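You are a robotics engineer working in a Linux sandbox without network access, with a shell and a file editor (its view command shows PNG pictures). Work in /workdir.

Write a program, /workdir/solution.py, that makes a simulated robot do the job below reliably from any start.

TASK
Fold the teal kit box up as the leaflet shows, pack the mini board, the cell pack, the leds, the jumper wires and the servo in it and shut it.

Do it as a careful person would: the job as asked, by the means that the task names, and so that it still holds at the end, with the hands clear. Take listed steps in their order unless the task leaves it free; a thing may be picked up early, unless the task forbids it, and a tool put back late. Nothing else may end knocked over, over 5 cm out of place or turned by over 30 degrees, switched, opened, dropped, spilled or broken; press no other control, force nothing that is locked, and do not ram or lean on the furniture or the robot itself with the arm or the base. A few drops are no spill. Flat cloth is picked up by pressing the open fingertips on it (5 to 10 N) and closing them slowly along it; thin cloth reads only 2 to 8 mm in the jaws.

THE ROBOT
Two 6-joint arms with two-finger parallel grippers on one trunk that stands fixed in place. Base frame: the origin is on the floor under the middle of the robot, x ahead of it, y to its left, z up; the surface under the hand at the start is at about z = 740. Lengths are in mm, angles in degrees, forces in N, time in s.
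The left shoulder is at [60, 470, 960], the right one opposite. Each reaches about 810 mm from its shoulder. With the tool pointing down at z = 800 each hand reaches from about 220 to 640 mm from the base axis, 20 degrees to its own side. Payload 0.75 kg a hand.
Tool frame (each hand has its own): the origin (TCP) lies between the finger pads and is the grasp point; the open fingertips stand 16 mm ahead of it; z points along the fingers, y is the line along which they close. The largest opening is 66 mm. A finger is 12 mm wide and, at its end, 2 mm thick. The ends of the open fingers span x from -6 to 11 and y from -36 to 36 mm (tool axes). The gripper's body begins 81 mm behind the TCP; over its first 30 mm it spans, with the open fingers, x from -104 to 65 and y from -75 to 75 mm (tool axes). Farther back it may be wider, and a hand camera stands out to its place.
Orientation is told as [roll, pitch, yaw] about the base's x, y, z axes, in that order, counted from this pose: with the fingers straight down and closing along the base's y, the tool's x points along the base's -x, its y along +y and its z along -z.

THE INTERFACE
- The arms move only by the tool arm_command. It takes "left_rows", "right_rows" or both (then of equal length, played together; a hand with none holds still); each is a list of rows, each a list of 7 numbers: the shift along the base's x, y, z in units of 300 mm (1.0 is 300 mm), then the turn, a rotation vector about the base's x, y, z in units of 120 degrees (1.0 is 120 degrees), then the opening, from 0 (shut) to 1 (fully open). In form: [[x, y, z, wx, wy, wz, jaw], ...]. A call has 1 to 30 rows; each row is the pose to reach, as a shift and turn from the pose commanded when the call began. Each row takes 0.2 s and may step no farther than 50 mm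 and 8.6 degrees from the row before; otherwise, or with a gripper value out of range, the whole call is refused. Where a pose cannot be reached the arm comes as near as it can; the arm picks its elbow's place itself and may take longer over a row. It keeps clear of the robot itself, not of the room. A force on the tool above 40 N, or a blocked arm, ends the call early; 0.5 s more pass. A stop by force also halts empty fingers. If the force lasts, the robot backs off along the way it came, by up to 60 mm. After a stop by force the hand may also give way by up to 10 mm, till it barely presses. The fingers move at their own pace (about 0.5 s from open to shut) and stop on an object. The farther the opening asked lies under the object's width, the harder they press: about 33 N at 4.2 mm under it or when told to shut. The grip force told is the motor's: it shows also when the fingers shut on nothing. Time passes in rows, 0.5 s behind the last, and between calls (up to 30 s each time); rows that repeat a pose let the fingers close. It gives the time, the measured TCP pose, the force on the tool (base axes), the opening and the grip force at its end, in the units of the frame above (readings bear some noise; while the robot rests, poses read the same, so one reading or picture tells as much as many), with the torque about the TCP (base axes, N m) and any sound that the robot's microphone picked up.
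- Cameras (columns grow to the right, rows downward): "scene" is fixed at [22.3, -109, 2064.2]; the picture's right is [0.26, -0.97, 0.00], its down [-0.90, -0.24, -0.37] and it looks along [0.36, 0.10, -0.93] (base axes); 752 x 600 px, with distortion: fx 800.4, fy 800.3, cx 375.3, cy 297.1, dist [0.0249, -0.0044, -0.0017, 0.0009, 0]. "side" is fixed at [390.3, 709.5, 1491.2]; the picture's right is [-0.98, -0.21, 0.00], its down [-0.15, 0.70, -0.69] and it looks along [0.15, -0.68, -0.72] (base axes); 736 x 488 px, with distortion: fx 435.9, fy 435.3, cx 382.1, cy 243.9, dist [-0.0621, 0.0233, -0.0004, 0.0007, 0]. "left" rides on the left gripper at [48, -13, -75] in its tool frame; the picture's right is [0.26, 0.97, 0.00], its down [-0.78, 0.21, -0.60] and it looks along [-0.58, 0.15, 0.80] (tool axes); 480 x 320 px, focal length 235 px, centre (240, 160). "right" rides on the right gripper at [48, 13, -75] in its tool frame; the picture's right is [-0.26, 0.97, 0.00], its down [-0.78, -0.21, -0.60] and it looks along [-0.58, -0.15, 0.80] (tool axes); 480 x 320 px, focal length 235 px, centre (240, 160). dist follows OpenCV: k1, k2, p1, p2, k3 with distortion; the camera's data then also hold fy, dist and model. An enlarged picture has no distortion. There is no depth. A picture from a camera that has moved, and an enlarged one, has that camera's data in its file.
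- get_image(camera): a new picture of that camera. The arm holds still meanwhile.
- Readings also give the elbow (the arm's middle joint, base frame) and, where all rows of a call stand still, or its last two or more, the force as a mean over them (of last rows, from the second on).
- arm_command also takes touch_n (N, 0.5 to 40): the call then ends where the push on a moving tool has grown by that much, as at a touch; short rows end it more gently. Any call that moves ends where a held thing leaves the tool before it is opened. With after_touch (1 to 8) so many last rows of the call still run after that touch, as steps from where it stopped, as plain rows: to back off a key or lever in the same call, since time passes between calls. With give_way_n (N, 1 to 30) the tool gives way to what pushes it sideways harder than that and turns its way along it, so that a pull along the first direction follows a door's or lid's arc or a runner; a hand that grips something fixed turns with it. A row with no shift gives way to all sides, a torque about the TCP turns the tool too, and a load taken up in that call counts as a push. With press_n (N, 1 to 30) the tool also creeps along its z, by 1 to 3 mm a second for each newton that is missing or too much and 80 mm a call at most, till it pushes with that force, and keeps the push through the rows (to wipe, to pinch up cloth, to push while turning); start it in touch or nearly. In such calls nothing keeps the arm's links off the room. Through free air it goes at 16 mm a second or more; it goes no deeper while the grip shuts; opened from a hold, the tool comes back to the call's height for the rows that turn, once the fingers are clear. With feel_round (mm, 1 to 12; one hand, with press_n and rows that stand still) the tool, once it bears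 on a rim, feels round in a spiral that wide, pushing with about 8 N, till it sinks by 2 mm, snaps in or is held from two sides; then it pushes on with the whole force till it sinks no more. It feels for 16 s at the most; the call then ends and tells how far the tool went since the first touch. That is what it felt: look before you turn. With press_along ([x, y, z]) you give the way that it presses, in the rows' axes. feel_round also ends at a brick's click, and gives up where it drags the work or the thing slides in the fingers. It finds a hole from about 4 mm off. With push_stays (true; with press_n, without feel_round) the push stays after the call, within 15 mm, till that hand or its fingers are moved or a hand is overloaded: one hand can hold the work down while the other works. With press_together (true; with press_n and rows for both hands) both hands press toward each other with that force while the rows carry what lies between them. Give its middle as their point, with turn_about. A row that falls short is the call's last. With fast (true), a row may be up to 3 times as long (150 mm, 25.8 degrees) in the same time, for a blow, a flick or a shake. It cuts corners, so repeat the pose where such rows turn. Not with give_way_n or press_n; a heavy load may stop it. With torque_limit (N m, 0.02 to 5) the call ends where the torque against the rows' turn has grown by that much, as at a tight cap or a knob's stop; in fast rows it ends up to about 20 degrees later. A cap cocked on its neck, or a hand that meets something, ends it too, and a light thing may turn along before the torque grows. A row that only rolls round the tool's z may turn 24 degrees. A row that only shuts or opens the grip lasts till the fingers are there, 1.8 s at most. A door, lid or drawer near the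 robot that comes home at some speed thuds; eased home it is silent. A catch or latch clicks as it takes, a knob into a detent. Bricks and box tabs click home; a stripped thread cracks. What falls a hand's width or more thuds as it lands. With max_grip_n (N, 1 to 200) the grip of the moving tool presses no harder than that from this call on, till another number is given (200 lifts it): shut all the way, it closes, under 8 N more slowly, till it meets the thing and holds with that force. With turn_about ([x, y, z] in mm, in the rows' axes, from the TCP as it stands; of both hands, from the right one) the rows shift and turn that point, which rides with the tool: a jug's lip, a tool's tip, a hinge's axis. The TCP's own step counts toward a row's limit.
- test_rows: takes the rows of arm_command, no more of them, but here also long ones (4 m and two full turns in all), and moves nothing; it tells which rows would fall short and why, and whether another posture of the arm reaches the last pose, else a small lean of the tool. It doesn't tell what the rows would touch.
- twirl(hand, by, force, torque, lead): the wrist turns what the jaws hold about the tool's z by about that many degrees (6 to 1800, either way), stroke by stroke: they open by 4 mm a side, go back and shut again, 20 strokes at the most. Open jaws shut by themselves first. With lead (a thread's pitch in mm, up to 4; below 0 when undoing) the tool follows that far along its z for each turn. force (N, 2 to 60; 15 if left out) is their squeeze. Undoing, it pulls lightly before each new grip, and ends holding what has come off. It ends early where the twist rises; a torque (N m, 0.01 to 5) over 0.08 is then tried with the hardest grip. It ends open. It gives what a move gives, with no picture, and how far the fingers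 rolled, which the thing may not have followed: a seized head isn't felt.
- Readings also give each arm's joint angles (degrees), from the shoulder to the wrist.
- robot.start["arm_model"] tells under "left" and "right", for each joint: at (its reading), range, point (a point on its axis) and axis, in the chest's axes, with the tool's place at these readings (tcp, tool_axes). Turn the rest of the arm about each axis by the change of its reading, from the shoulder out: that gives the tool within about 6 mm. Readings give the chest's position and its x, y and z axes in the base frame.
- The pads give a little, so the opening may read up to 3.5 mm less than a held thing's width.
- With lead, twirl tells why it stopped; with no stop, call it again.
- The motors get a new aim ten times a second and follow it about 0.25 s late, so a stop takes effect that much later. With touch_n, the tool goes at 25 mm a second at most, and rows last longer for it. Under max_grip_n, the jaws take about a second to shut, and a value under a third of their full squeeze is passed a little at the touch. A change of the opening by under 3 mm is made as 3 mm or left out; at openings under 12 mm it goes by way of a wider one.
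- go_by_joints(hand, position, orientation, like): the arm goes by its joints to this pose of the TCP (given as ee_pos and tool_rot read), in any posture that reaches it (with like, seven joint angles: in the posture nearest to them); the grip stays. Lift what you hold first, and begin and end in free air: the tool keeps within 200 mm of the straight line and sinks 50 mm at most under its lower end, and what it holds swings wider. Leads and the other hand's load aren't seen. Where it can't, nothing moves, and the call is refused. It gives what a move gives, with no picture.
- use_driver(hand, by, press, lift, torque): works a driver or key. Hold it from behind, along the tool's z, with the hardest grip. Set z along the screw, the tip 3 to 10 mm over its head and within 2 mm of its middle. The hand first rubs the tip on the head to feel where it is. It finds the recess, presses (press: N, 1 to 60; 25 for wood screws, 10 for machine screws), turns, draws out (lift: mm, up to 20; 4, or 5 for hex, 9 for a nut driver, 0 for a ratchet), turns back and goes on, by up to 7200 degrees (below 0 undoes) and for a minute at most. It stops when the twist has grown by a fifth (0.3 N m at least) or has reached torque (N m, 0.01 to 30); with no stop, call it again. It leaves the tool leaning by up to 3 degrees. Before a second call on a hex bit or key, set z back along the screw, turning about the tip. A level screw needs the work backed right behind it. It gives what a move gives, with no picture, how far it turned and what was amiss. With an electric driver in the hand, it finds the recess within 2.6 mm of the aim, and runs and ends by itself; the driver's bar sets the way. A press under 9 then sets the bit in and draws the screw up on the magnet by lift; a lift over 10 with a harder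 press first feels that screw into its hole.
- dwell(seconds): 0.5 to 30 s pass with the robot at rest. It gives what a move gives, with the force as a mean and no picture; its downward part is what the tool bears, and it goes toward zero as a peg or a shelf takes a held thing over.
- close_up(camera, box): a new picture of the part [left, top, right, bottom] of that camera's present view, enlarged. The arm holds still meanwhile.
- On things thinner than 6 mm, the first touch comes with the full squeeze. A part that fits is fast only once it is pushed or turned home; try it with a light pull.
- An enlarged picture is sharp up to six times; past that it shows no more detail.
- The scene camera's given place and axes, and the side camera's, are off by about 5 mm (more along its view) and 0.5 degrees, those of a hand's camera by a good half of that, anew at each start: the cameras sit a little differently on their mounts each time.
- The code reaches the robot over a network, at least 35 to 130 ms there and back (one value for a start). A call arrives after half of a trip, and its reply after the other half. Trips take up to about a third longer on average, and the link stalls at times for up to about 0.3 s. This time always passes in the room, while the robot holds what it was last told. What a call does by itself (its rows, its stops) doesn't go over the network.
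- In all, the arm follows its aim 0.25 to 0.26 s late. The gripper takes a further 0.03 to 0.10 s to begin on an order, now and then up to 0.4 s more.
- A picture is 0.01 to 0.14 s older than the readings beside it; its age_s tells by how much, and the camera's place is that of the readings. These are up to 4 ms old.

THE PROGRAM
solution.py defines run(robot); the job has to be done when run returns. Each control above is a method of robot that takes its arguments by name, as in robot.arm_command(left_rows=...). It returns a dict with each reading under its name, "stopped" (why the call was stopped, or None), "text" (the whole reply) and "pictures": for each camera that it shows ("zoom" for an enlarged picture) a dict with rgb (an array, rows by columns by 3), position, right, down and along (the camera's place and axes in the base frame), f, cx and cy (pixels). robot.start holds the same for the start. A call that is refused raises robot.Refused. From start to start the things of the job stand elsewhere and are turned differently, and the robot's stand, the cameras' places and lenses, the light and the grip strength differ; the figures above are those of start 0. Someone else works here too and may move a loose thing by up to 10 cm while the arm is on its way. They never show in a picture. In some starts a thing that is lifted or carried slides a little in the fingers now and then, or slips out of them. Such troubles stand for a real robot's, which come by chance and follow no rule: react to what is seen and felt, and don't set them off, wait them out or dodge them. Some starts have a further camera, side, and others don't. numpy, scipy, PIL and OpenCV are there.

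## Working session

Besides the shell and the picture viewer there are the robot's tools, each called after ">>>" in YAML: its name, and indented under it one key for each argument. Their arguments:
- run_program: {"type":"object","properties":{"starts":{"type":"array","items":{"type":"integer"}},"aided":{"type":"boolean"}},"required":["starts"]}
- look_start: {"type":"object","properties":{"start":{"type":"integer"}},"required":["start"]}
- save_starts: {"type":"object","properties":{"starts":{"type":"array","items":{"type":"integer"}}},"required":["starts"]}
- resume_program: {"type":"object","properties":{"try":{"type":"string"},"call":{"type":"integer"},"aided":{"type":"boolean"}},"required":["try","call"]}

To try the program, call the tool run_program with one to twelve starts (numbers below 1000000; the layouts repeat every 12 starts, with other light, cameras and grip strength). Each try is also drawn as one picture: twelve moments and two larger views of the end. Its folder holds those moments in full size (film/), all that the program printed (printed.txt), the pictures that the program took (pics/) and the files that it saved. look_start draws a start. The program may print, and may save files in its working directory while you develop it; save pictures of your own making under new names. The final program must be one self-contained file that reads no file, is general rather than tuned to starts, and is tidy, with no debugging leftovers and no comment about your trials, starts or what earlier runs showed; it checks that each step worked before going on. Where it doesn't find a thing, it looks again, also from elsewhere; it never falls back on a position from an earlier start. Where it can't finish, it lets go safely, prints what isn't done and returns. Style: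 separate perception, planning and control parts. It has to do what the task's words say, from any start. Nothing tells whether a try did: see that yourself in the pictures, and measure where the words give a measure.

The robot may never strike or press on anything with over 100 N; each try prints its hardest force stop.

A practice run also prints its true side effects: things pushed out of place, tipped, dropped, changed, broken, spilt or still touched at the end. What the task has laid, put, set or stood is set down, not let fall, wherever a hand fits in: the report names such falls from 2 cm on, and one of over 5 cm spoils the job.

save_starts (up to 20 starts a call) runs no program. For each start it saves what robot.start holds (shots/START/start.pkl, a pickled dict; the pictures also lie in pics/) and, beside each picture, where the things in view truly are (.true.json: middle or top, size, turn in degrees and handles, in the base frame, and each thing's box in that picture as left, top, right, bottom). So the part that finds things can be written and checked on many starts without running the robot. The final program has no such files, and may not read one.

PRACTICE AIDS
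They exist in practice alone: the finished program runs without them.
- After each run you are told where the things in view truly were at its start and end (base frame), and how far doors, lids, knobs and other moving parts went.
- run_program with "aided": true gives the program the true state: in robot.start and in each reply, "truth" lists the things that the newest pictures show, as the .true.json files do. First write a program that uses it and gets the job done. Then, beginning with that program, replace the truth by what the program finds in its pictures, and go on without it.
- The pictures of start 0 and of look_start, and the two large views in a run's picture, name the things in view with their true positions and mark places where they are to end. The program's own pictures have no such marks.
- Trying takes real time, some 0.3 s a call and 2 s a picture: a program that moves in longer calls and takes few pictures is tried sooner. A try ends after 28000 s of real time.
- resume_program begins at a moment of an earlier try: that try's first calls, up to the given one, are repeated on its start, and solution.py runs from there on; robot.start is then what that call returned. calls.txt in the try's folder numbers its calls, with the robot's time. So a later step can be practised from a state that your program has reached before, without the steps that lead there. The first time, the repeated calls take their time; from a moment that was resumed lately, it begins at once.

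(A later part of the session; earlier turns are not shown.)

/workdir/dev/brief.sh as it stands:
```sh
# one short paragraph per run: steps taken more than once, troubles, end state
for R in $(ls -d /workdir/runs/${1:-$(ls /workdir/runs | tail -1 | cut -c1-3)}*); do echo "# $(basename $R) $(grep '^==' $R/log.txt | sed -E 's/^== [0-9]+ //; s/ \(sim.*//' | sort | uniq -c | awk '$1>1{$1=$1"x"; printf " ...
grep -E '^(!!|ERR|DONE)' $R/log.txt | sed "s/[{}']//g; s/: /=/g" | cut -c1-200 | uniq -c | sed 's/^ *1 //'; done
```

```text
truly, at the start (base frame, mm): teal kit box middle [472.0, 147.0, 741.0], turned -18.0 degrees; mini board middle [519.0, -233.0, 748.0], turned 2.0 degrees; teal kit box inside top [473.0, 148.0, 743.0], turned -18.0 degrees; cell pack middle [499.0, -135.0, 748.0], turned 92.0 degrees; leds middle [392.0, -205.0, 748.0], turned 14.0 degrees; jumper wires middle [671.0, -125.0, 748.0], turned 53.0 degrees; servo middle [617.0, -213.0, 749.0], turned 166.0 degrees; teal kit box left side middle [358.0, 185.0, 741.0], turned to 0.0 degrees (shut 90.0, open 0.0); teal kit box left front ear middle [324.0, 83.0, 741.0], turned to -0.0 degrees (shut 90.0, open 0.0); teal kit box front wall middle [437.0, 42.0, 741.0], turned to -0.0 degrees (shut 90.0, open 0.0); teal kit box wall top middle [427.0, 11.0, 741.0], turned to -0.0 degrees (shut 90.0, open 0.0); teal kit box left back ear middle [392.0, 287.0, 741.0], turned to 0.0 degrees (shut 90.0, open 0.0); teal kit box inner wall middle [417.0, -19.0, 741.0], turned to -0.0 degrees (shut 90.0, open 0.0); teal kit box back wall middle [508.0, 252.0, 741.0], turned to -0.0 degrees (shut 90.0, open 0.0); teal kit box right side middle [587.0, 109.0, 741.0], turned to -0.0 degrees (shut 90.0, open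 0.0); teal kit box right front ear middle [553.0, 7.0, 741.0], turned to -0.0 degrees (shut 90.0, open 0.0)
truly, at the end (base frame, mm): teal kit box middle [400.0, -125.0, 741.0], turned 1.0 degrees; mini board middle [363.0, -93.0, 751.0], turned 91.0 degrees; teal kit box inside top [400.0, -123.0, 743.0], turned 1.0 degrees; cell pack middle [446.0, -153.0, 751.0], turned -90.0 degrees; leds middle [407.0, -159.0, 751.0], turned 91.0 degrees; jumper wires middle [412.0, -92.0, 751.0], turned 91.0 degrees; servo middle [360.0, -160.0, 752.0], turned 91.0 degrees; green keycap middle [395.0, 592.0, 746.0], turned -88.0 degrees; purple keycap middle [395.0, 542.0, 746.0], turned -92.0 degrees; orange keycap middle [395.0, 492.0, 746.0], turned -87.0 degrees; white keycap middle [447.0, 592.0, 746.0], turned -96.0 degrees; blue keycap middle [447.0, 542.0, 746.0], turned -94.0 degrees; red keycap middle [447.0, 492.0, 746.0], turned -90.0 degrees; pink keycap middle [499.0, 592.0, 746.0], turned -89.0 degrees; yellow keycap middle [499.0, 542.0, 746.0], turned -83.0 degrees; keypad case middle [495.0, 712.0, 757.0], turned -90.0 degrees
truly, parts that move: teal kit box left side turns from 90 (shut) to 0 (open) degrees: 0 at the start, 0 to 161.6 on the way, 89.6 at the end; teal kit box left front ear turns from 90 (shut) to 0 (open) degrees: -0 at the start, -78.9 to 167.6 on the way, 89.6 at the end; teal kit box front wall turns from 90 (shut) to 0 (open) degrees: -0 at the start, -0 to 90.4 on the way, 89.5 at the end; teal kit box wall top turns from 90 (shut) to 0 (open) degrees: -0 at the start, -0.1 to 98.1 on the way, 88.4 at the end; teal kit box left back ear turns from 90 (shut) to 0 (open) degrees: 0 at the start, -78.9 to 165.1 on the way, 89.5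 at the end; teal kit box inner wall turns from 90 (shut) to 0 (open) degrees: -0 at the start, -0.3 to 110.4 on the way, 90.9 at the end; teal kit box back wall turns from 90 (shut) to 0 (open) degrees: -0 at the start, -0.1 to 90.4 on the way, 87.9 at the end; teal kit box right side turns from 90 (shut) to 0 (open) degrees: -0 at the start, -0 to 161.8 on the way, 89.6 at the end
pack the mini board: the mini board is not in the fingers

start 396: the program ran to its end; ended at 905 s after 611 calls; force stops 0; side effects: none; picture: runs/087_start396/film.png
truly, at the start (base frame, mm): teal kit box middle [443.0, 68.0, 741.0], turned 9.0 degrees; mini board middle [384.0, -216.0, 748.0], turned -107.0 degrees; teal kit box inside top [443.0, 70.0, 743.0], turned 9.0 degrees; cell pack middle [647.0, -316.0, 748.0], turned -90.0 degrees; leds middle [450.0, -325.0, 748.0], turned -126.0 degrees; jumper wires middle [676.0, -205.0, 748.0], turned 17.0 degrees; servo middle [485.0, -204.0, 749.0], turned 90.0 degrees; teal kit box left side middle [324.0, 50.0, 741.0], turned to 0.0 degrees (shut 90.0, open 0.0); teal kit box left back ear middle [308.0, 156.0, 741.0], turned to 0.0 degrees (shut 90.0, open 0.0); teal kit box left front ear middle [340.0, -56.0, 741.0], turned to -0.0 degrees (shut 90.0, open 0.0); teal kit box back wall middle [426.0, 178.0, 741.0], turned to -0.0 degrees (shut 90.0, open 0.0); teal kit box front wall middle [460.0, -41.0, 741.0], turned to -0.0 degrees (shut 90.0, open 0.0); teal kit box wall top middle [465.0, -73.0, 741.0], turned to -0.0 degrees (shut 90.0, open 0.0); teal kit box inner wall middle [470.0, -105.0, 741.0], turned to -0.0 degrees (shut 90.0, open 0.0); teal kit box left lid wing middle [302.0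, 269.0, 741.0], turned to 0.0 degrees (shut 90.0, open 0.0); teal kit box right side middle [562.0, 86.0, 741.0], turned to -0.0 degrees (shut 90.0, open 0.0)
truly, at the end (base frame, mm): teal kit box middle [412.0, -131.0, 741.0], turned 0.0 degrees; mini board middle [375.0, -97.0, 751.0], turned 91.0 degrees; teal kit box inside top [412.0, -129.0, 743.0], turned 0.0 degrees; cell pack middle [462.0, -152.0, 751.0], turned -90.0 degrees; leds middle [416.0, -161.0, 751.0], turned -89.0 degrees; jumper wires middle [428.0, -93.0, 751.0], turned 91.0 degrees; servo middle [370.0, -164.0, 752.0], turned 88.0 degrees; green keycap middle [395.0, 542.0, 746.0], turned -88.0 degrees; purple keycap middle [395.0, 492.0, 746.0], turned -92.0 degrees; orange keycap middle [395.0, 442.0, 746.0], turned -87.0 degrees; white keycap middle [447.0, 542.0, 746.0], turned -96.0 degrees; blue keycap middle [447.0, 492.0, 746.0], turned -94.0 degrees; red keycap middle [447.0, 442.0, 746.0], turned -90.0 degrees; pink keycap middle [499.0, 542.0, 746.0], turned -89.0 degrees; yellow keycap middle [499.0, 492.0, 746.0], turned -83.0 degrees; keypad case middle [495.0, 662.0, 757.0], turned -90.0 degrees
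truly, parts that move: teal kit box left side turns from 90 (shut) to 0 (open) degrees: 0 at the start, 0 to 161.5 on the way, 89.6 at the end; teal kit box left back ear turns from 90 (shut) to 0 (open) degrees: 0 at the start, -78.5 to 165.2 on the way, 89.5 at the end; teal kit box left front ear turns from 90 (shut) to 0 (open) degrees: -0 at the start, -78 to 168.9 on the way, 89.6 at the end; teal kit box back wall turns from 90 (shut) to 0 (open) degrees: -0 at the start, -0.1 to 90.4 on the way, 88.2 at the end; teal kit box front wall turns from 90 (shut) to 0 (open) degrees: -0 at the start, -0.1 to 90.4 on the way, 89.5 at the end; teal kit box wall top turns from 90 (shut) to 0 (open) degrees: -0 at the start, -0.2 to 97.7 on the way, 89.1 at the end; teal kit box inner wall turns from 90 (shut) to 0 (open) degrees: -0 at the start, -0 to 106.3 on the way, 90.2 at the end; teal kit box left lid wing turns from 90 (shut) to 0 (open) degrees: 0 at the start, -0.1 to 172 on the way, 93.8 at the end

start 397: the program ran to its end; ended at 1097 s after 723 calls; force stops 0; side effects: none; picture: runs/087_start397/film.png
truly, at the start (base frame, mm): teal kit box middle [393.0, 57.0, 741.0], turned 0.0 degrees; mini board middle [374.0, -249.0, 748.0], turned 89.0 degrees; teal kit box inside top [393.0, 58.0, 743.0], turned 0.0 degrees; cell pack middle [541.0, -192.0, 748.0], turned -86.0 degrees; leds middle [306.0, -263.0, 748.0], turned -120.0 degrees; jumper wires middle [489.0, -269.0, 748.0], turned -23.0 degrees; servo middle [565.0, -290.0, 749.0], turned 101.0 degrees; teal kit box left side middle [272.0, 58.0, 741.0], turned to 0.0 degrees (shut 90.0, open 0.0); teal kit box left front ear middle [271.0, -50.0, 741.0], turned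 to -0.0 degrees (shut 90.0, open 0.0); teal kit box inner wall middle [391.0, -118.0, 741.0], turned to -0.0 degrees (shut 90.0, open 0.0); teal kit box front wall middle [392.0, -54.0, 741.0], turned to -0.0 degrees (shut 90.0, open 0.0); teal kit box wall top middle [392.0, -87.0, 741.0], turned to -0.0 degrees (shut 90.0, open 0.0); teal kit box left back ear middle [273.0, 165.0, 741.0], turned to 0.0 degrees (shut 90.0, open 0.0); teal kit box back wall middle [394.0, 167.0, 741.0], turned to -0.0 degrees (shut 90.0, open 0.0); teal kit box right side middle [513.0, 56.0, 741.0], turned to -0.0 degrees (shut 90.0, open 0.0); teal kit box right front ear middle [512.0, -52.0, 741.0], turned to -0.0 degrees (shut 90.0, open 0.0)
truly, at the end (base frame, mm): teal kit box middle [403.0, -131.0, 741.0], turned 0.0 degrees; mini board middle [366.0, -98.0, 751.0], turned 90.0 degrees; teal kit box inside top [403.0, -130.0, 743.0], turned 0.0 degrees; cell pack middle [451.0, -160.0, 751.0], turned 90.0 degrees; leds middle [409.0, -167.0, 751.0], turned -90.0 degrees; jumper wires middle [416.0, -99.0, 751.0], turned -90.0 degrees; servo middle [362.0, -169.0, 752.0], turned 91.0 degrees; green keycap middle [295.0, 542.0, 746.0], turned -88.0 degrees; white keycap middle [347.0, 542.0, 746.0], turned -96.0 degrees; purple keycap middle [295.0, 492.0, 746.0], turned -92.0 degrees; blue keycap middle [347.0, 492.0, 746.0], turned -94.0 degrees; pink keycap middle [399.0, 542.0, 746.0], turned -89.0 degrees; orange keycap middle [295.0, 442.0, 746.0], turned -87.0 degrees; yellow keycap middle [399.0, 492.0, 746.0], turned -83.0 degrees; red keycap middle [347.0, 442.0, 746.0], turned -90.0 degrees; keypad case middle [395.0, 662.0, 757.0], turned -90.0 degrees
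truly, parts that move: teal kit box left side turns from 90 (shut) to 0 (open) degrees: 0 at the start, 0 to 161.5 on the way, 89.6 at the end; teal kit box left front ear turns from 90 (shut) to 0 (open) degrees: -0 at the start, -76.8 to 165.6 on the way, 89.6 at the end; teal kit box inner wall turns from 90 (shut) to 0 (open) degrees: -0 at the start, -1.1 to 111.1 on the way, 90 at the end; teal kit box front wall turns from 90 (shut) to 0 (open) degrees: -0 at the start, -0 to 90.4 on the way, 89.5 at the end; teal kit box wall top turns from 90 (shut) to 0 (open) degrees: -0 at the start, -0.1 to 98.2 on the way, 89.3 at the end; teal kit box left back ear turns from 90 (shut) to 0 (open) degrees: 0 at the start, -78.7 to 166 on the way, 89.5 at the end; teal kit box back wall turns from 90 (shut) to 0 (open) degrees: -0 at the start, -0.1 to 90.4 on the way, 87.9 at the end; teal kit box right side turns from 90 (shut) to 0 (open) degrees: -0 at the start, -0 to 161.6 on the way, 89.6 at the end
put the leds aside: the leds is not in the fingers

start 398: the program ran to its end; ended at 981 s after 626 calls; force stops 0; side effects: none; picture: runs/087_start398/film.png
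truly, at the start (base frame, mm): teal kit box middle [349.0, 37.0, 741.0], turned -27.0 degrees; mini board middle [294.0, -330.0, 748.0], turned -123.0 degrees; teal kit box inside top [349.0, 39.0, 743.0], turned -27.0 degrees; cell pack middle [311.0, -251.0, 748.0], turned 6.0 degrees; leds middle [389.0, -261.0, 748.0], turned -54.0 degrees; jumper wires middle [439.0, -334.0, 748.0], turned 14.0 degrees; servo middle [602.0, -218.0, 749.0], turned -34.0 degrees; teal kit box front wall middle [299.0, -62.0, 741.0], turned to -0.0 degrees (shut 90.0, open 0.0); teal kit box wall top middle [284.0, -91.0, 741.0], turned to -0.0 degrees (shut 90.0, open 0.0); teal kit box left front ear middle [193.0, -5.0, 741.0], turned to -0.0 degrees (shut 90.0, open 0.0); teal kit box left side middle [241.0, 91.0, 741.0], turned to 0.0 degrees (shut 90.0, open 0.0); teal kit box inner wall middle [270.0, -119.0, 741.0], turned to -0.0 degrees (shut 90.0, open 0.0); teal kit box right front ear middle [408.0, -113.0, 741.0], turned to -0.0 degrees (shut 90.0, open 0.0); teal kit box right side middle [456.0, -17.0, 741.0], turned to -0.0 degrees (shut 90.0, open 0.0); teal kit box back wall middle [398.0, 136.0, 741.0], turned to -0.0 degrees (shut 90.0, open 0.0); teal kit box left back ear middle [289.0, 188.0, 741.0], turned to 0.0 degrees (shut 90.0, open 0.0)
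truly, at the end (base frame, mm): teal kit box middle [403.0, -133.0, 741.0], turned 1.0 degrees; mini board middle [364.0, -106.0, 751.0], turned -89.0 degrees; teal kit box inside top [403.0, -131.0, 743.0], turned 1.0 degrees; cell pack middle [451.0, -162.0, 751.0], turned 91.0 degrees; leds middle [409.0, -166.0, 751.0], turned 90.0 degrees; jumper wires middle [413.0, -99.0, 751.0], turned 92.0 degrees; servo middle [362.0, -173.0, 752.0], turned -89.0 degrees; green keycap middle [295.0, 542.0, 746.0], turned -88.0 degrees; white keycap middle [347.0, 543.0, 746.0], turned -96.0 degrees; purple keycap middle [295.0, 492.0, 746.0], turned -92.0 degrees; blue keycap middle [347.0, 493.0, 746.0], turned -94.0 degrees; pink keycap middle [399.0, 542.0, 746.0], turned -89.0 degrees; orange keycap middle [295.0, 443.0, 746.0], turned -87.0 degrees; yellow keycap middle [399.0, 493.0, 746.0], turned -83.0 degrees; red keycap middle [347.0, 443.0, 746.0], turned -90.0 degrees; keypad case middle [395.0, 663.0, 757.0], turned -90.0 degrees
truly, parts that move: teal kit box front wall turns from 90 (shut) to 0 (open) degrees: -0 at the start, -0 to 90.4 on the way, 89.5 at the end; teal kit box wall top turns from 90 (shut) to 0 (open) degrees: -0 at the start, -0.2 to 98.3 on the way, 89.2 at the end; teal kit box left front ear turns from 90 (shut) to 0 (open) degrees: -0 at the start, -78.8 to 166 on the way, 89.6 at the end; teal kit box left side turns from 90 (shut) to 0 (open) degrees: 0 at the start, 0 to 162 on the way, 89.7 at the end; teal kit box inner wall turns from 90 (shut) to 0 (open) degrees: -0 at the start, -0.7 to 109.9 on the way, 90.1 at the end; teal kit box right front ear turns from 90 (shut) to 0 (open) degrees: -0 at the start, -78.9 to 165.9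 on the way, 89.6 at the end; teal kit box right side turns from 90 (shut) to 0 (open) degrees: -0 at the start, -0 to 162 on the way, 89.8 at the end; teal kit box back wall turns from 90 (shut) to 0 (open) degrees: -0 at the start, -0.1 to 90.4 on the way, 88 at the end

start 399: the program ran to its end; ended at 899 s after 612 calls; force stops 0; side effects: none; picture: runs/087_start399/film.png
truly, at the start (base frame, mm): teal kit box middle [418.0, -10.0, 741.0], turned 15.0 degrees; mini board middle [305.0, -261.0, 748.0], turned -114.0 degrees; teal kit box inside top [418.0, -9.0, 743.0], turned 15.0 degrees; cell pack middle [378.0, -361.0, 748.0], turned 47.0 degrees; leds middle [527.0, -285.0, 748.0], turned 68.0 degrees; jumper wires middle [276.0, -380.0, 748.0], turned -96.0 degrees; servo middle [467.0, -368.0, 749.0], turned 82.0 degrees; teal kit box left side middle [301.0, -40.0, 741.0], turned to 0.0 degrees (shut 90.0, open 0.0); teal kit box left back ear middle [275.0, 64.0, 741.0], turned to 0.0 degrees (shut 90.0, open 0.0); teal kit box left front ear middle [329.0, -145.0, 741.0], turned to -0.0 degrees (shut 90.0, open 0.0); teal kit box back wall middle [390.0, 97.0, 741.0], turned to -0.0 degrees (shut 90.0, open 0.0); teal kit box front wall middle [446.0, -117.0, 741.0], turned to -0.0 degrees (shut 90.0, open 0.0); teal kit box wall top middle [454.0, -149.0, 741.0], turned to -0.0 degrees (shut 90.0, open 0.0); teal kit box left lid wing middle [257.0, 175.0, 741.0], turned to 0.0 degrees (shut 90.0, open 0.0); teal kit box inner wall middle [462.0, -180.0, 741.0], turned to -0.0 degrees (shut 90.0, open 0.0); teal kit box lid middle [364.0, 199.0, 741.0], turned to 0.0 degrees (shut 90.0, open 0.0)
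truly, at the end (base frame, mm): teal kit box middle [406.0, -124.0, 741.0], turned 0.0 degrees; mini board middle [370.0, -90.0, 751.0], turned 90.0 degrees; teal kit box inside top [406.0, -122.0, 743.0], turned 0.0 degrees; cell pack middle [454.0, -159.0, 751.0], turned 90.0 degrees; leds middle [408.0, -159.0, 751.0], turned 90.0 degrees; jumper wires middle [418.0, -92.0, 751.0], turned -90.0 degrees; servo middle [362.0, -159.0, 752.0], turned 89.0 degrees; keypad case middle [395.0, 562.0, 757.0], turned -90.0 degrees; green keycap middle [295.0, 442.0, 746.0], turned -88.0 degrees; white keycap middle [347.0, 442.0, 746.0], turned -96.0 degrees; pink keycap middle [399.0, 442.0, 746.0], turned -89.0 degrees; purple keycap middle [295.0, 392.0, 746.0], turned -92.0 degrees; blue keycap middle [347.0, 392.0, 746.0], turned -94.0 degrees; yellow keycap middle [399.0, 392.0, 746.0], turned -83.0 degrees; brass knob middle [465.0, 422.0, 748.0], turned -90.0 degrees; orange keycap middle [295.0, 342.0, 746.0], turned -87.0 degrees
truly, parts that move: teal kit box left side turns from 90 (shut) to 0 (open) degrees: 0 at the start, 0 to 161.6 on the way, 89.6 at the end; teal kit box left back ear turns from 90 (shut) to 0 (open) degrees: 0 at the start, -78.7 to 165.8 on the way, 89.6 at the end; teal kit box left front ear turns from 90 (shut) to 0 (open) degrees: -0 at the start, -78.7 to 166.1 on the way, 89.6 at the end; teal kit box back wall turns from 90 (shut) to 0 (open) degrees: -0 at the start, -0.1 to 90.4 on the way, 87.9 at the end; teal kit box front wall turns from 90 (shut) to 0 (open) degrees: -0 at the start, -0 to 90.5 on the way, 89.5 at the end; teal kit box wall top turns from 90 (shut) to 0 (open) degrees: -0 at the start, -0.2 to 97.8 on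 the way, 88.4 at the end; teal kit box left lid wing turns from 90 (shut) to 0 (open) degrees: 0 at the start, 0 to 172 on the way, 89.4 at the end; teal kit box inner wall turns from 90 (shut) to 0 (open) degrees: -0 at the start, -0 to 110.7 on the way, 90.9 at the end
pack the servo: the servo is not in the fingers

start 400: the program ran to its end; ended at 1029 s after 692 calls; force stops 0; side effects: none; picture: runs/087_start400/film.png
truly, at the start (base frame, mm): teal kit box middle [438.0, 108.0, 741.0], turned 13.0 degrees; mini board middle [393.0, -211.0, 748.0], turned -26.0 degrees; teal kit box inside top [437.0, 110.0, 743.0], turned 13.0 degrees; cell pack middle [513.0, -192.0, 748.0], turned -170.0 degrees; leds middle [639.0, -224.0, 748.0], turned 82.0 degrees; jumper wires middle [629.0, -72.0, 748.0], turned -138.0 degrees; servo middle [306.0, -224.0, 749.0], turned -157.0 degrees; teal kit box left side middle [320.0, 81.0, 741.0], turned to 0.0 degrees (shut 90.0, open 0.0); teal kit box left front ear middle [346.0, -24.0, 741.0], turned to -0.0 degrees (shut 90.0, open 0.0); teal kit box left back ear middle [296.0, 185.0, 741.0], turned to 0.0 degrees (shut 90.0, open 0.0); teal kit box front wall middle [463.0, 1.0, 741.0], turned to -0.0 degrees (shut 90.0, open 0.0); teal kit box back wall middle [412.0, 216.0, 741.0], turned to -0.0 degrees (shut 90.0, open 0.0); teal kit box wall top middle [471.0, -31.0, 741.0], turned to -0.0 degrees (shut 90.0, open 0.0); teal kit box inner wall middle [478.0, -62.0, 741.0], turned to -0.0 degrees (shut 90.0, open 0.0); teal kit box right side middle [555.0, 136.0, 741.0], turned to -0.0 degrees (shut 90.0, open 0.0); teal kit box left lid wing middle [281.0, 297.0, 741.0],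 turned to 0.0 degrees (shut 90.0, open 0.0)
truly, at the end (base frame, mm): teal kit box middle [404.0, -123.0, 741.0], turned -1.0 degrees; mini board middle [366.0, -91.0, 751.0], turned -90.0 degrees; teal kit box inside top [404.0, -121.0, 743.0], turned -1.0 degrees; cell pack middle [450.0, -151.0, 751.0], turned -89.0 degrees; leds middle [404.0, -158.0, 751.0], turned 89.0 degrees; jumper wires middle [416.0, -90.0, 751.0], turned 89.0 degrees; servo middle [357.0, -158.0, 752.0], turned 89.0 degrees; purple keycap middle [345.0, 542.0, 746.0], turned -92.0 degrees; green keycap middle [345.0, 592.0, 746.0], turned -88.0 degrees; orange keycap middle [345.0, 492.0, 746.0], turned -87.0 degrees; blue keycap middle [397.0, 542.0, 746.0], turned -94.0 degrees; white keycap middle [397.0, 592.0, 746.0], turned -96.0 degrees; red keycap middle [397.0, 492.0, 746.0], turned -90.0 degrees; yellow keycap middle [449.0, 542.0, 746.0], turned -83.0 degrees; pink keycap middle [449.0, 592.0, 746.0], turned -89.0 degrees; keypad case middle [445.0, 712.0, 757.0], turned -90.0 degrees
truly, parts that move: teal kit box left side turns from 90 (shut) to 0 (open) degrees: 0 at the start, 0 to 161.7 on the way, 89.9 at the end; teal kit box left front ear turns from 90 (shut) to 0 (open) degrees: -0 at the start, -77.2 to 166.6 on the way, 89.6 at the end; teal kit box left back ear turns from 90 (shut) to 0 (open) degrees: 0 at the start, -78.8 to 168 on the way, 89.5 at the end; teal kit box front wall turns from 90 (shut) to 0 (open) degrees: -0 at the start, -0 to 90.5 on the way, 89.5 at the end; teal kit box back wall turns from 90 (shut) to 0 (open) degrees: -0 at the start, -0.1 to 90.4 on the way, 87.9 at the end; teal kit box wall top turns from 90 (shut) to 0 (open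) degrees: -0 at the start, -0.1 to 98.2 on the way, 89 at the end; teal kit box inner wall turns from 90 (shut) to 0 (open) degrees: -0 at the start, -1 to 109.9 on the way, 90.2 at the end; teal kit box right side turns from 90 (shut) to 0 (open) degrees: -0 at the start, -0 to 161.4 on the way, 89.6 at the end

start 401: the program ran to its end; ended at 970 s after 642 calls; force stops 0; side effects: none; picture: runs/087_start401/film.png
truly, at the start (base frame, mm): teal kit box middle [485.0, 54.0, 741.0], turned -9.0 degrees; mini board middle [351.0, -267.0, 748.0], turned 45.0 degrees; teal kit box inside top [485.0, 56.0, 743.0], turned -9.0 degrees; cell pack middle [464.0, -201.0, 748.0], turned 157.0 degrees; leds middle [620.0, -282.0, 748.0], turned 96.0 degrees; jumper wires middle [468.0, -364.0, 748.0], turned 36.0 degrees; servo middle [512.0, -284.0, 749.0], turned -125.0 degrees; teal kit box left front ear middle [349.0, -34.0, 741.0], turned to -0.0 degrees (shut 90.0, open 0.0); teal kit box left side middle [365.0, 72.0, 741.0], turned to 0.0 degrees (shut 90.0, open 0.0); teal kit box front wall middle [468.0, -55.0, 741.0], turned to -0.0 degrees (shut 90.0, open 0.0); teal kit box wall top middle [463.0, -87.0, 741.0], turned to -0.0 degrees (shut 90.0, open 0.0); teal kit box left back ear middle [382.0, 179.0, 741.0], turned to 0.0 degrees (shut 90.0, open 0.0); teal kit box inner wall middle [458.0, -119.0, 741.0], turned to -0.0 degrees (shut 90.0, open 0.0); teal kit box back wall middle [501.0, 164.0, 741.0], turned to -0.0 degrees (shut 90.0, open 0.0); teal kit box right front ear middle [587.0, -70.0, 741.0], turned to -0.0 degrees (shut 90.0, open 0.0); teal kit box left lid wing middle [409.0, 288.0, 741.0], turned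 to 0.0 degrees (shut 90.0, open 0.0)
truly, at the end (base frame, mm): teal kit box middle [401.0, -130.0, 741.0], turned 1.0 degrees; mini board middle [363.0, -95.0, 751.0], turned -89.0 degrees; teal kit box inside top [401.0, -128.0, 743.0], turned 1.0 degrees; cell pack middle [449.0, -160.0, 751.0], turned 91.0 degrees; leds middle [404.0, -164.0, 751.0], turned 91.0 degrees; jumper wires middle [413.0, -99.0, 751.0], turned 91.0 degrees; servo middle [356.0, -167.0, 752.0], turned -89.0 degrees; green keycap middle [345.0, 492.0, 746.0], turned -88.0 degrees; white keycap middle [397.0, 492.0, 746.0], turned -96.0 degrees; purple keycap middle [345.0, 442.0, 746.0], turned -92.0 degrees; keypad case middle [445.0, 612.0, 757.0], turned -90.0 degrees; blue keycap middle [397.0, 442.0, 746.0], turned -94.0 degrees; pink keycap middle [449.0, 492.0, 746.0], turned -89.0 degrees; orange keycap middle [345.0, 392.0, 746.0], turned -87.0 degrees; yellow keycap middle [449.0, 442.0, 746.0], turned -83.0 degrees; red keycap middle [397.0, 392.0, 746.0], turned -90.0 degrees
truly, parts that move: teal kit box left front ear turns from 90 (shut) to 0 (open) degrees: -0 at the start, -78.5 to 168 on the way, 89.6 at the end; teal kit box left side turns from 90 (shut) to 0 (open) degrees: 0 at the start, 0 to 161.5 on the way, 89.6 at the end; teal kit box front wall turns from 90 (shut) to 0 (open) degrees: -0 at the start, -0 to 90.5 on the way, 89.5 at the end; teal kit box wall top turns from 90 (shut) to 0 (open) degrees: -0 at the start, -0.1 to 97.7 on the way, 88.1 at the end; teal kit box left back ear turns from 90 (shut) to 0 (open) degrees: 0 at the start, -78.5 to 168.1 on the way, 89.5 at the end; teal kit box inner wall turns from 90 (shut) to 0 (open) degrees: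 -0 at the start, -0.8 to 109.7 on the way, 91.2 at the end; teal kit box back wall turns from 90 (shut) to 0 (open) degrees: -0 at the start, -0.1 to 90.4 on the way, 87.9 at the end; teal kit box right front ear turns from 90 (shut) to 0 (open) degrees: -0 at the start, -78.8 to 168.9 on the way, 89.6 at the end

start 402: the program ran to its end; ended at 877 s after 573 calls; force stops 0; side effects: none; picture: runs/087_start402/film.png
truly, at the start (base frame, mm): teal kit box middle [460.0, 51.0, 741.0], turned -7.0 degrees; mini board middle [296.0, -380.0, 748.0], turned -113.0 degrees; teal kit box inside top [460.0, 53.0, 743.0], turned -7.0 degrees; cell pack middle [621.0, -249.0, 748.0], turned -58.0 degrees; leds middle [452.0, -369.0, 748.0], turned 60.0 degrees; jumper wires middle [614.0, -359.0, 748.0], turned -109.0 degrees; servo middle [320.0, -274.0, 749.0], turned 125.0 degrees; teal kit box left front ear middle [328.0, -42.0, 741.0], turned to -0.0 degrees (shut 90.0, open 0.0); teal kit box left side middle [340.0, 65.0, 741.0], turned to 0.0 degrees (shut 90.0, open 0.0); teal kit box front wall middle [447.0, -59.0, 741.0], turned to -0.0 degrees (shut 90.0, open 0.0); teal kit box wall top middle [443.0, -91.0, 741.0], turned to -0.0 degrees (shut 90.0, open 0.0); teal kit box inner wall middle [440.0, -123.0, 741.0], turned to -0.0 degrees (shut 90.0, open 0.0); teal kit box left back ear middle [353.0, 172.0, 741.0], turned to 0.0 degrees (shut 90.0, open 0.0); teal kit box back wall middle [473.0, 161.0, 741.0], turned to -0.0 degrees (shut 90.0, open 0.0); teal kit box right front ear middle [567.0, -70.0, 741.0], turned to -0.0 degrees (shut 90.0, open 0.0); teal kit box right side middle [580.0, 37.0, 741.0], turned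 to -0.0 degrees (shut 90.0, open 0.0)
truly, at the end (base frame, mm): teal kit box middle [405.0, -131.0, 741.0], turned 0.0 degrees; mini board middle [367.0, -100.0, 751.0], turned -90.0 degrees; teal kit box inside top [405.0, -129.0, 743.0], turned 0.0 degrees; cell pack middle [453.0, -152.0, 751.0], turned -90.0 degrees; leds middle [406.0, -165.0, 751.0], turned 89.0 degrees; jumper wires middle [416.0, -96.0, 751.0], turned -90.0 degrees; servo middle [358.0, -169.0, 752.0], turned 89.0 degrees; purple keycap middle [345.0, 442.0, 746.0], turned -92.0 degrees; keypad case middle [445.0, 612.0, 757.0], turned -90.0 degrees; blue keycap middle [397.0, 442.0, 746.0], turned -94.0 degrees; pink keycap middle [449.0, 492.0, 746.0], turned -89.0 degrees; orange keycap middle [345.0, 392.0, 746.0], turned -87.0 degrees; yellow keycap middle [449.0, 442.0, 746.0], turned -83.0 degrees; red keycap middle [397.0, 392.0, 746.0], turned -90.0 degrees; brass knob middle [515.0, 472.0, 748.0], turned -90.0 degrees; switch holder middle [395.0, 787.0, 747.0], turned -90.0 degrees
truly, parts that move: teal kit box left front ear turns from 90 (shut) to 0 (open) degrees: -0 at the start, -78.8 to 166.1 on the way, 89.6 at the end; teal kit box left side turns from 90 (shut) to 0 (open) degrees: 0 at the start, 0 to 161.7 on the way, 89.7 at the end; teal kit box front wall turns from 90 (shut) to 0 (open) degrees: -0 at the start, -0.1 to 90.4 on the way, 89.5 at the end; teal kit box wall top turns from 90 (shut) to 0 (open) degrees: -0 at the start, -0.1 to 98.1 on the way, 88.6 at the end; teal kit box inner wall turns from 90 (shut) to 0 (open) degrees: -0 at the start, -1 to 110.5 on the way, 90.6 at the end; teal kit box left back ear turns from 90 (shut) to 0 (open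) degrees: 0 at the start, -78.8 to 165.4 on the way, 89.6 at the end; teal kit box back wall turns from 90 (shut) to 0 (open) degrees: -0 at the start, -0.3 to 90.4 on the way, 87.9 at the end; teal kit box right front ear turns from 90 (shut) to 0 (open) degrees: -0 at the start, -78.9 to 166.2 on the way, 89.6 at the end

start 403: the program ran to its end; ended at 905 s after 585 calls; force stops 0; side effects: none; picture: runs/087_start403/film.png
truly, at the start (base frame, mm): teal kit box middle [408.0, 71.0, 741.0], turned -17.0 degrees; mini board middle [266.0, -293.0, 748.0], turned -140.0 degrees; teal kit box inside top [409.0, 73.0, 743.0], turned -17.0 degrees; cell pack middle [355.0, -231.0, 748.0], turned -18.0 degrees; leds middle [535.0, -279.0, 748.0], turned 28.0 degrees; jumper wires middle [507.0, -176.0, 748.0], turned 33.0 degrees; servo middle [459.0, -353.0, 749.0], turned 84.0 degrees; teal kit box left front ear middle [262.0, 2.0, 741.0], turned to -0.0 degrees (shut 90.0, open 0.0); teal kit box front wall middle [376.0, -35.0, 741.0], turned to -0.0 degrees (shut 90.0, open 0.0); teal kit box wall top middle [367.0, -66.0, 741.0], turned to -0.0 degrees (shut 90.0, open 0.0); teal kit box inner wall middle [358.0, -97.0, 741.0], turned to -0.0 degrees (shut 90.0, open 0.0); teal kit box left side middle [293.0, 106.0, 741.0], turned to 0.0 degrees (shut 90.0, open 0.0); teal kit box right front ear middle [493.0, -66.0, 741.0], turned to -0.0 degrees (shut 90.0, open 0.0); teal kit box left back ear middle [323.0, 209.0, 741.0], turned to 0.0 degrees (shut 90.0, open 0.0); teal kit box right side middle [524.0, 37.0, 741.0], turned to -0.0 degrees (shut 90.0, open 0.0); teal kit box back wall middle [440.0, 177.0, 741.0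], turned to -0.0 degrees (shut 90.0, open 0.0)
truly, at the end (base frame, mm): teal kit box middle [397.0, -130.0, 741.0], turned 1.0 degrees; mini board middle [360.0, -98.0, 751.0], turned -88.0 degrees; teal kit box inside top [397.0, -128.0, 743.0], turned 1.0 degrees; cell pack middle [444.0, -161.0, 751.0], turned -89.0 degrees; leds middle [400.0, -164.0, 751.0], turned 92.0 degrees; jumper wires middle [410.0, -98.0, 751.0], turned -89.0 degrees; servo middle [355.0, -170.0, 752.0], turned 91.0 degrees; green keycap middle [295.0, 542.0, 746.0], turned -88.0 degrees; white keycap middle [347.0, 543.0, 746.0], turned -96.0 degrees; purple keycap middle [295.0, 492.0, 746.0], turned -92.0 degrees; blue keycap middle [347.0, 493.0, 746.0], turned -94.0 degrees; pink keycap middle [399.0, 542.0, 746.0], turned -89.0 degrees; orange keycap middle [295.0, 443.0, 746.0], turned -87.0 degrees; yellow keycap middle [399.0, 493.0, 746.0], turned -83.0 degrees; red keycap middle [347.0, 443.0, 746.0], turned -90.0 degrees; keypad case middle [395.0, 663.0, 757.0], turned -90.0 degrees
truly, parts that move: teal kit box left front ear turns from 90 (shut) to 0 (open) degrees: -0 at the start, -77 to 166 on the way, 89.6 at the end; teal kit box front wall turns from 90 (shut) to 0 (open) degrees: -0 at the start, -0 to 90.5 on the way, 89.5 at the end; teal kit box wall top turns from 90 (shut) to 0 (open) degrees: -0 at the start, -0.2 to 98.3 on the way, 88.2 at the end; teal kit box inner wall turns from 90 (shut) to 0 (open) degrees: -0 at the start, -0.9 to 109.7 on the way, 91 at the end; teal kit box left side turns from 90 (shut) to 0 (open) degrees: 0 at the start, 0 to 161.6 on the way, 89.7 at the end; teal kit box right front ear turns from 90 (shut) to 0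 (open) degrees: -0 at the start, -78 to 165.6 on the way, 89.6 at the end; teal kit box left back ear turns from 90 (shut) to 0 (open) degrees: 0 at the start, -78.8 to 166.8 on the way, 89.5 at the end; teal kit box right side turns from 90 (shut) to 0 (open) degrees: -0 at the start, -0 to 161.4 on the way, 89.7 at the end
pack the servo: the servo is not in the fingers
```

```bash
cd /workdir; sh dev/brief.sh 087
```

```text
# 087_start392 2x pack the servo; 
DONE 616 sim 968 real 492 IW=90, nfe=90, NW=90, WT=89, FW=90, nbe=90, BW=88, ffe=90, FAR=90, TK=87, LID=93, nwg=92, fbe=90, fwg=92
# 087_start393 
DONE 629 sim 974 real 498 NW=90, nbe=90, BW=88, nfe=90, FW=90, nwg=92, WT=89, LID=94, FAR=90, fbe=90, fwg=92, ffe=90, IW=90, TK=86
# 087_start394 2x put the jumper wires aside; 
DONE 634 sim 940 real 494 FW=90, nfe=90, NW=90, WT=89, IW=90, ffe=90, BW=88, FAR=90, nbe=90, LID=94, nwg=90, fbe=90, fwg=89, TK=86
# 087_start395 2x pack the jumper wires; 2x pack the mini board; 
!! pack the mini board=the mini board is not in the fingers
DONE 645 sim 958 real 496 NW=90, nfe=90, FW=90, WT=88, nbe=90, IW=91, BW=88, FAR=90, ffe=90, nwg=91, LID=94, fbe=90, fwg=94, TK=86
# 087_start396 
!! scene sees servo None None None
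DONE 611 sim 905 real 486 NW=90, nbe=90, nfe=90, BW=88, FW=90, WT=89, IW=90, nwg=94, FAR=90, TK=86, LID=94, fbe=90, fwg=92, ffe=90
# 087_start397 2x pack the leds; 2x seat the tabs; 
!! put the leds aside=the leds is not in the fingers
DONE 723 sim 1096 real 545 NW=90, nfe=90, IW=90, FW=90, WT=89, nbe=90, BW=88, FAR=90, ffe=90, LID=94, nwg=93, fbe=90, fwg=92, TK=86
# 087_start398 
DONE 626 sim 981 real 508 FW=90, WT=89, nfe=90, NW=90, IW=90, ffe=90, FAR=90, BW=88, nbe=90, LID=94, nwg=92, fbe=90, fwg=89, TK=85
# 087_start399 2x pack the servo; 
!! pack the servo=the servo is not in the fingers
DONE 612 sim 899 real 482 NW=90, nbe=90, nfe=90, BW=88, FW=90, WT=88, nwg=89, IW=91, LID=94, fbe=90, FAR=90, fwg=92, ffe=90, TK=86
# 087_start400 2x fold the near wall; 2x pack the leds; 
DONE 692 sim 1029 real 530 NW=90, nfe=90, nbe=90, FW=90, BW=88, WT=89, IW=90, FAR=90, nwg=92, TK=86, LID=94, fbe=90, fwg=92, ffe=90
# 087_start401 2x fold the near wing; 2x move the box for the near wing; 
DONE 642 sim 970 real 505 nfe=90, NW=90, FW=90, WT=88, nbe=90, IW=91, BW=88, ffe=90, nwg=94, LID=94, fbe=90, FAR=90, fwg=92, TK=86
# 087_start402 
DONE 573 sim 876 real 451 nfe=90, NW=90, FW=90, WT=89, IW=91, nbe=90, BW=88, ffe=90, FAR=90, LID=94, nwg=91, fbe=90, fwg=92, TK=86
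# 087_start403 
!! pack the servo=the servo is not in the fingers
DONE 585 sim 904 real 476 nfe=90, FW=90, WT=88, IW=91, NW=90, ffe=90, nbe=90, FAR=90, BW=88, LID=94, nwg=94, fbe=90, fwg=92, TK=86
```

```bash
cd /workdir && for s in 395 397 399 403; do echo "#### $s"; grep -B9 -A3 "not in the fingers" runs/087_start$s/log.txt | cut -c1-170; done; echo; grep -n "^==" runs/087_start397/log.txt | tr '\n' ';' | cut -c1-1800
```

```text
#### 395
  527 clear_view:108 R 46,-44,166 e 1,-2,-4 F -0,1,-2 | 
  529 look [ 401.8 -135.9] 0.8 q0.94 err [0.9 0.5 0.2] LID=-1(12)
== 531 pack the mini board (sim 785 real 403)
  532 hover:38 R 141,-123,98 e -5,-1,-5 F -8,-3,0 | 
  hand sees mini board [-1.4  0.4] 0 [72. 44. 17.]
  534 carry:83 R 143,-107,33 e -1,0,-2 F 1,0,1 | 
  535 carry:84 R 143,-107,3 e -1,-0,-2 F 2,0,2 | 
  536 carry:85 R 143,-107,4 e -2,-0,-3 F -7,-3,2 | 
  537 carry:86 R 145,-106,4 e -1,0,-3 F -2,-0,1 | 
!! pack the mini board: the mini board is not in the fingers
  538 let_go:118 R 142,-107,68 e -3,-0,-6 F -1,-1,-4 | 
  539 clear_view:108 R 145,-108,164 e -0,-1,-6 F -1,0,-3 | 
  541 look [ 401.8 -136. ] 0.7 q0.95 err [0.9 0.3 0.2] LID=-1(12)
#### 397
  66 look [399.1  64.6] -0.0 q0.92 err [-0.   0.9  0. ] 
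stations [(434, 23), (394, 20), (394, 18), (404, -127), (404, -127)] cam [-0.2 -0.2  1.4] off [ 6.1  7.7 -0. ] found 5 edge [np.float64(208.0), np.float64(208.0)]
== 70 put the leds aside (sim 76 real 51)
  71 hover:38 R -94,-334,58 e -3,-2,-2 F 1,-0,2 | 
  hand sees leds [-1.4  2.1] 0 [48. 34. 17.]
  73 carry:83 R -86,-318,33 e -1,-1,-2 F -3,-2,2 | 
  74 carry:84 R -88,-319,3 e -3,-2,-2 F 1,-0,2 | 
  75 carry:85 R -84,-317,5 e -1,-1,-2 F -3,-2,2 | 
  76 carry:86 R -83,-317,5 e -0,-0,-1 F -2,-2,1 | 
!! put the leds aside: the leds is not in the fingers
  77 let_go:118 R -84,-315,74 e -1,1,-1 F 1,-1,-3 | 
  78 clear_view:108 R -85,-316,169 e -2,0,-1 F -1,1,-3 | 
  80 look [399.1  64.6] -0.0 q0.92 err [-0.   0.9  0. ] 
#### 399
  530 clear_view:108 R 47,-49,166 e 2,-4,-4 F 0,1,-3 | 
  532 look [ 402.8 -125.2] 0.2 q0.96 err [0.4 0.  0.7] 
== 534 pack the servo (sim 783 real 411)
  535 hover:38 R 56,-260,58 e -2,1,-2 F 1,0,1 | 
  hand sees servo [-5.7 -0.2] -1 [44. 36. 18.]
  537 carry:83 R 53,-248,32 e -2,-0,-3 F 0,0,3 | 
  538 carry:84 R 52,-248,2 e -3,-0,-3 F -4,-1,4 | 
  539 carry:85 R 56,-246,5 e -2,1,-3 F -3,0,0 | 
  540 carry:86 R 57,-246,6 e -0,1,-2 F -4,1,0 | 
!! pack the servo: the servo is not in the fingers
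  541 let_go:118 R 57,-246,73 e -1,-0,-3 F 0,1,-3 | 
  542 clear_view:108 R 57,-247,168 e -1,-1,-2 F -0,-1,-2 | 
  544 look [ 402.8 -125.2] 0.2 q0.96 err [0.4 0.  0.7] 
#### 403
  504 hover:38 R 57,-241,59 e -0,0,-1 F 2,1,2 | 
  hand sees servo [ 1.2 -0.2] 0 [44. 36. 18.]
  506 carry:83 R 60,-229,33 e -1,-1,-2 F -5,-2,1 | 
  507 carry:84 R 58,-229,3 e -2,-1,-2 F 1,0,2 | 
  508 carry:85 R 61,-228,5 e -2,-1,-2 F -5,-2,2 | 
  509 carry:86 R 61,-227,5 e -2,-1,-2 F -5,-2,1 w34.9 | 
  510 carry:89 R -43,-38,79 e -0,-2,-4 F -4,-5,1 w34.9 | 
  511 look [ 404.3 -132.5] 0.7 q0.86 err [-0.5 -1.  -0.3] LID=1(12)
  513 set_down:103 R -42,-37,20 e 1,-2,-0 F 2,0,8 |  STOP:stopped in row 6 (right hand): the held thing left the tool;
!! pack the servo: the servo is not in the fingers
  514 let_go:118 R -43,-37,89 e -0,-0,-1 F -2,-1,-3 | 
  515 clear_view:108 R -43,-36,167 e -1,2,-3 F 1,1,-3 | 
  517 look [ 404.3 -132.5] 0.7 q0.87 err [-0.5 -1.  -0.3] LID=1(12)

42:== 70 put the leds aside (sim 76 real 51);53:== 82 put the mini board aside (sim 92 real 60);67:== 98 put the jumper wires aside (sim 114 real 72);81:== 114 move the box for the near wall (sim 137 real 81);100:== 136 fold the near wall (sim 163 real 98);136:== 175 put the cell pack aside (sim 222 real 125);150:== 191 move the box for the far wall (sim 246 real 136);172:== 216 fold the far wall (sim 274 real 152);204:== 253 fold the near back ear (sim 330 real 177);219:== 271 fold the far back ear (sim 364 real 193);234:== 289 fold the near front ear (sim 398 real 212);249:== 307 fold the far front ear (sim 432 real 230);264:== 325 square the walls (sim 466 real 245);282:== 346 crease the wall's top (sim 497 real 259);299:== 366 fold the front wall (sim 531 real 276);334:== 407 seat the tabs (sim 601 real 308);366:== 443 seat the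 tabs (sim 663 real 336);394:== 474 move the box for the near wing (sim 710 real 359);403:== 485 fold the near wing (sim 726 real 368);427:== 512 fold the far wing (sim 767 real 390);449:== 538 crease the tuck (sim 807 real 411);473:== 565 fold the back wall (sim 851 real 433);484:== 581 pack the leds (sim 885 real 454);498:== 597 pack the mini board (sim 910 real 466);516:== 617 pack the leds (sim 936 real 478);534:== 637 pack the cell pack (sim 961 real 490);552:== 657 pack the jumper wires (sim 990 real 502);570:== 677 pack the servo (sim 1018 real 513);588:== 697 shut the lid (sim 1046 real 525);
```

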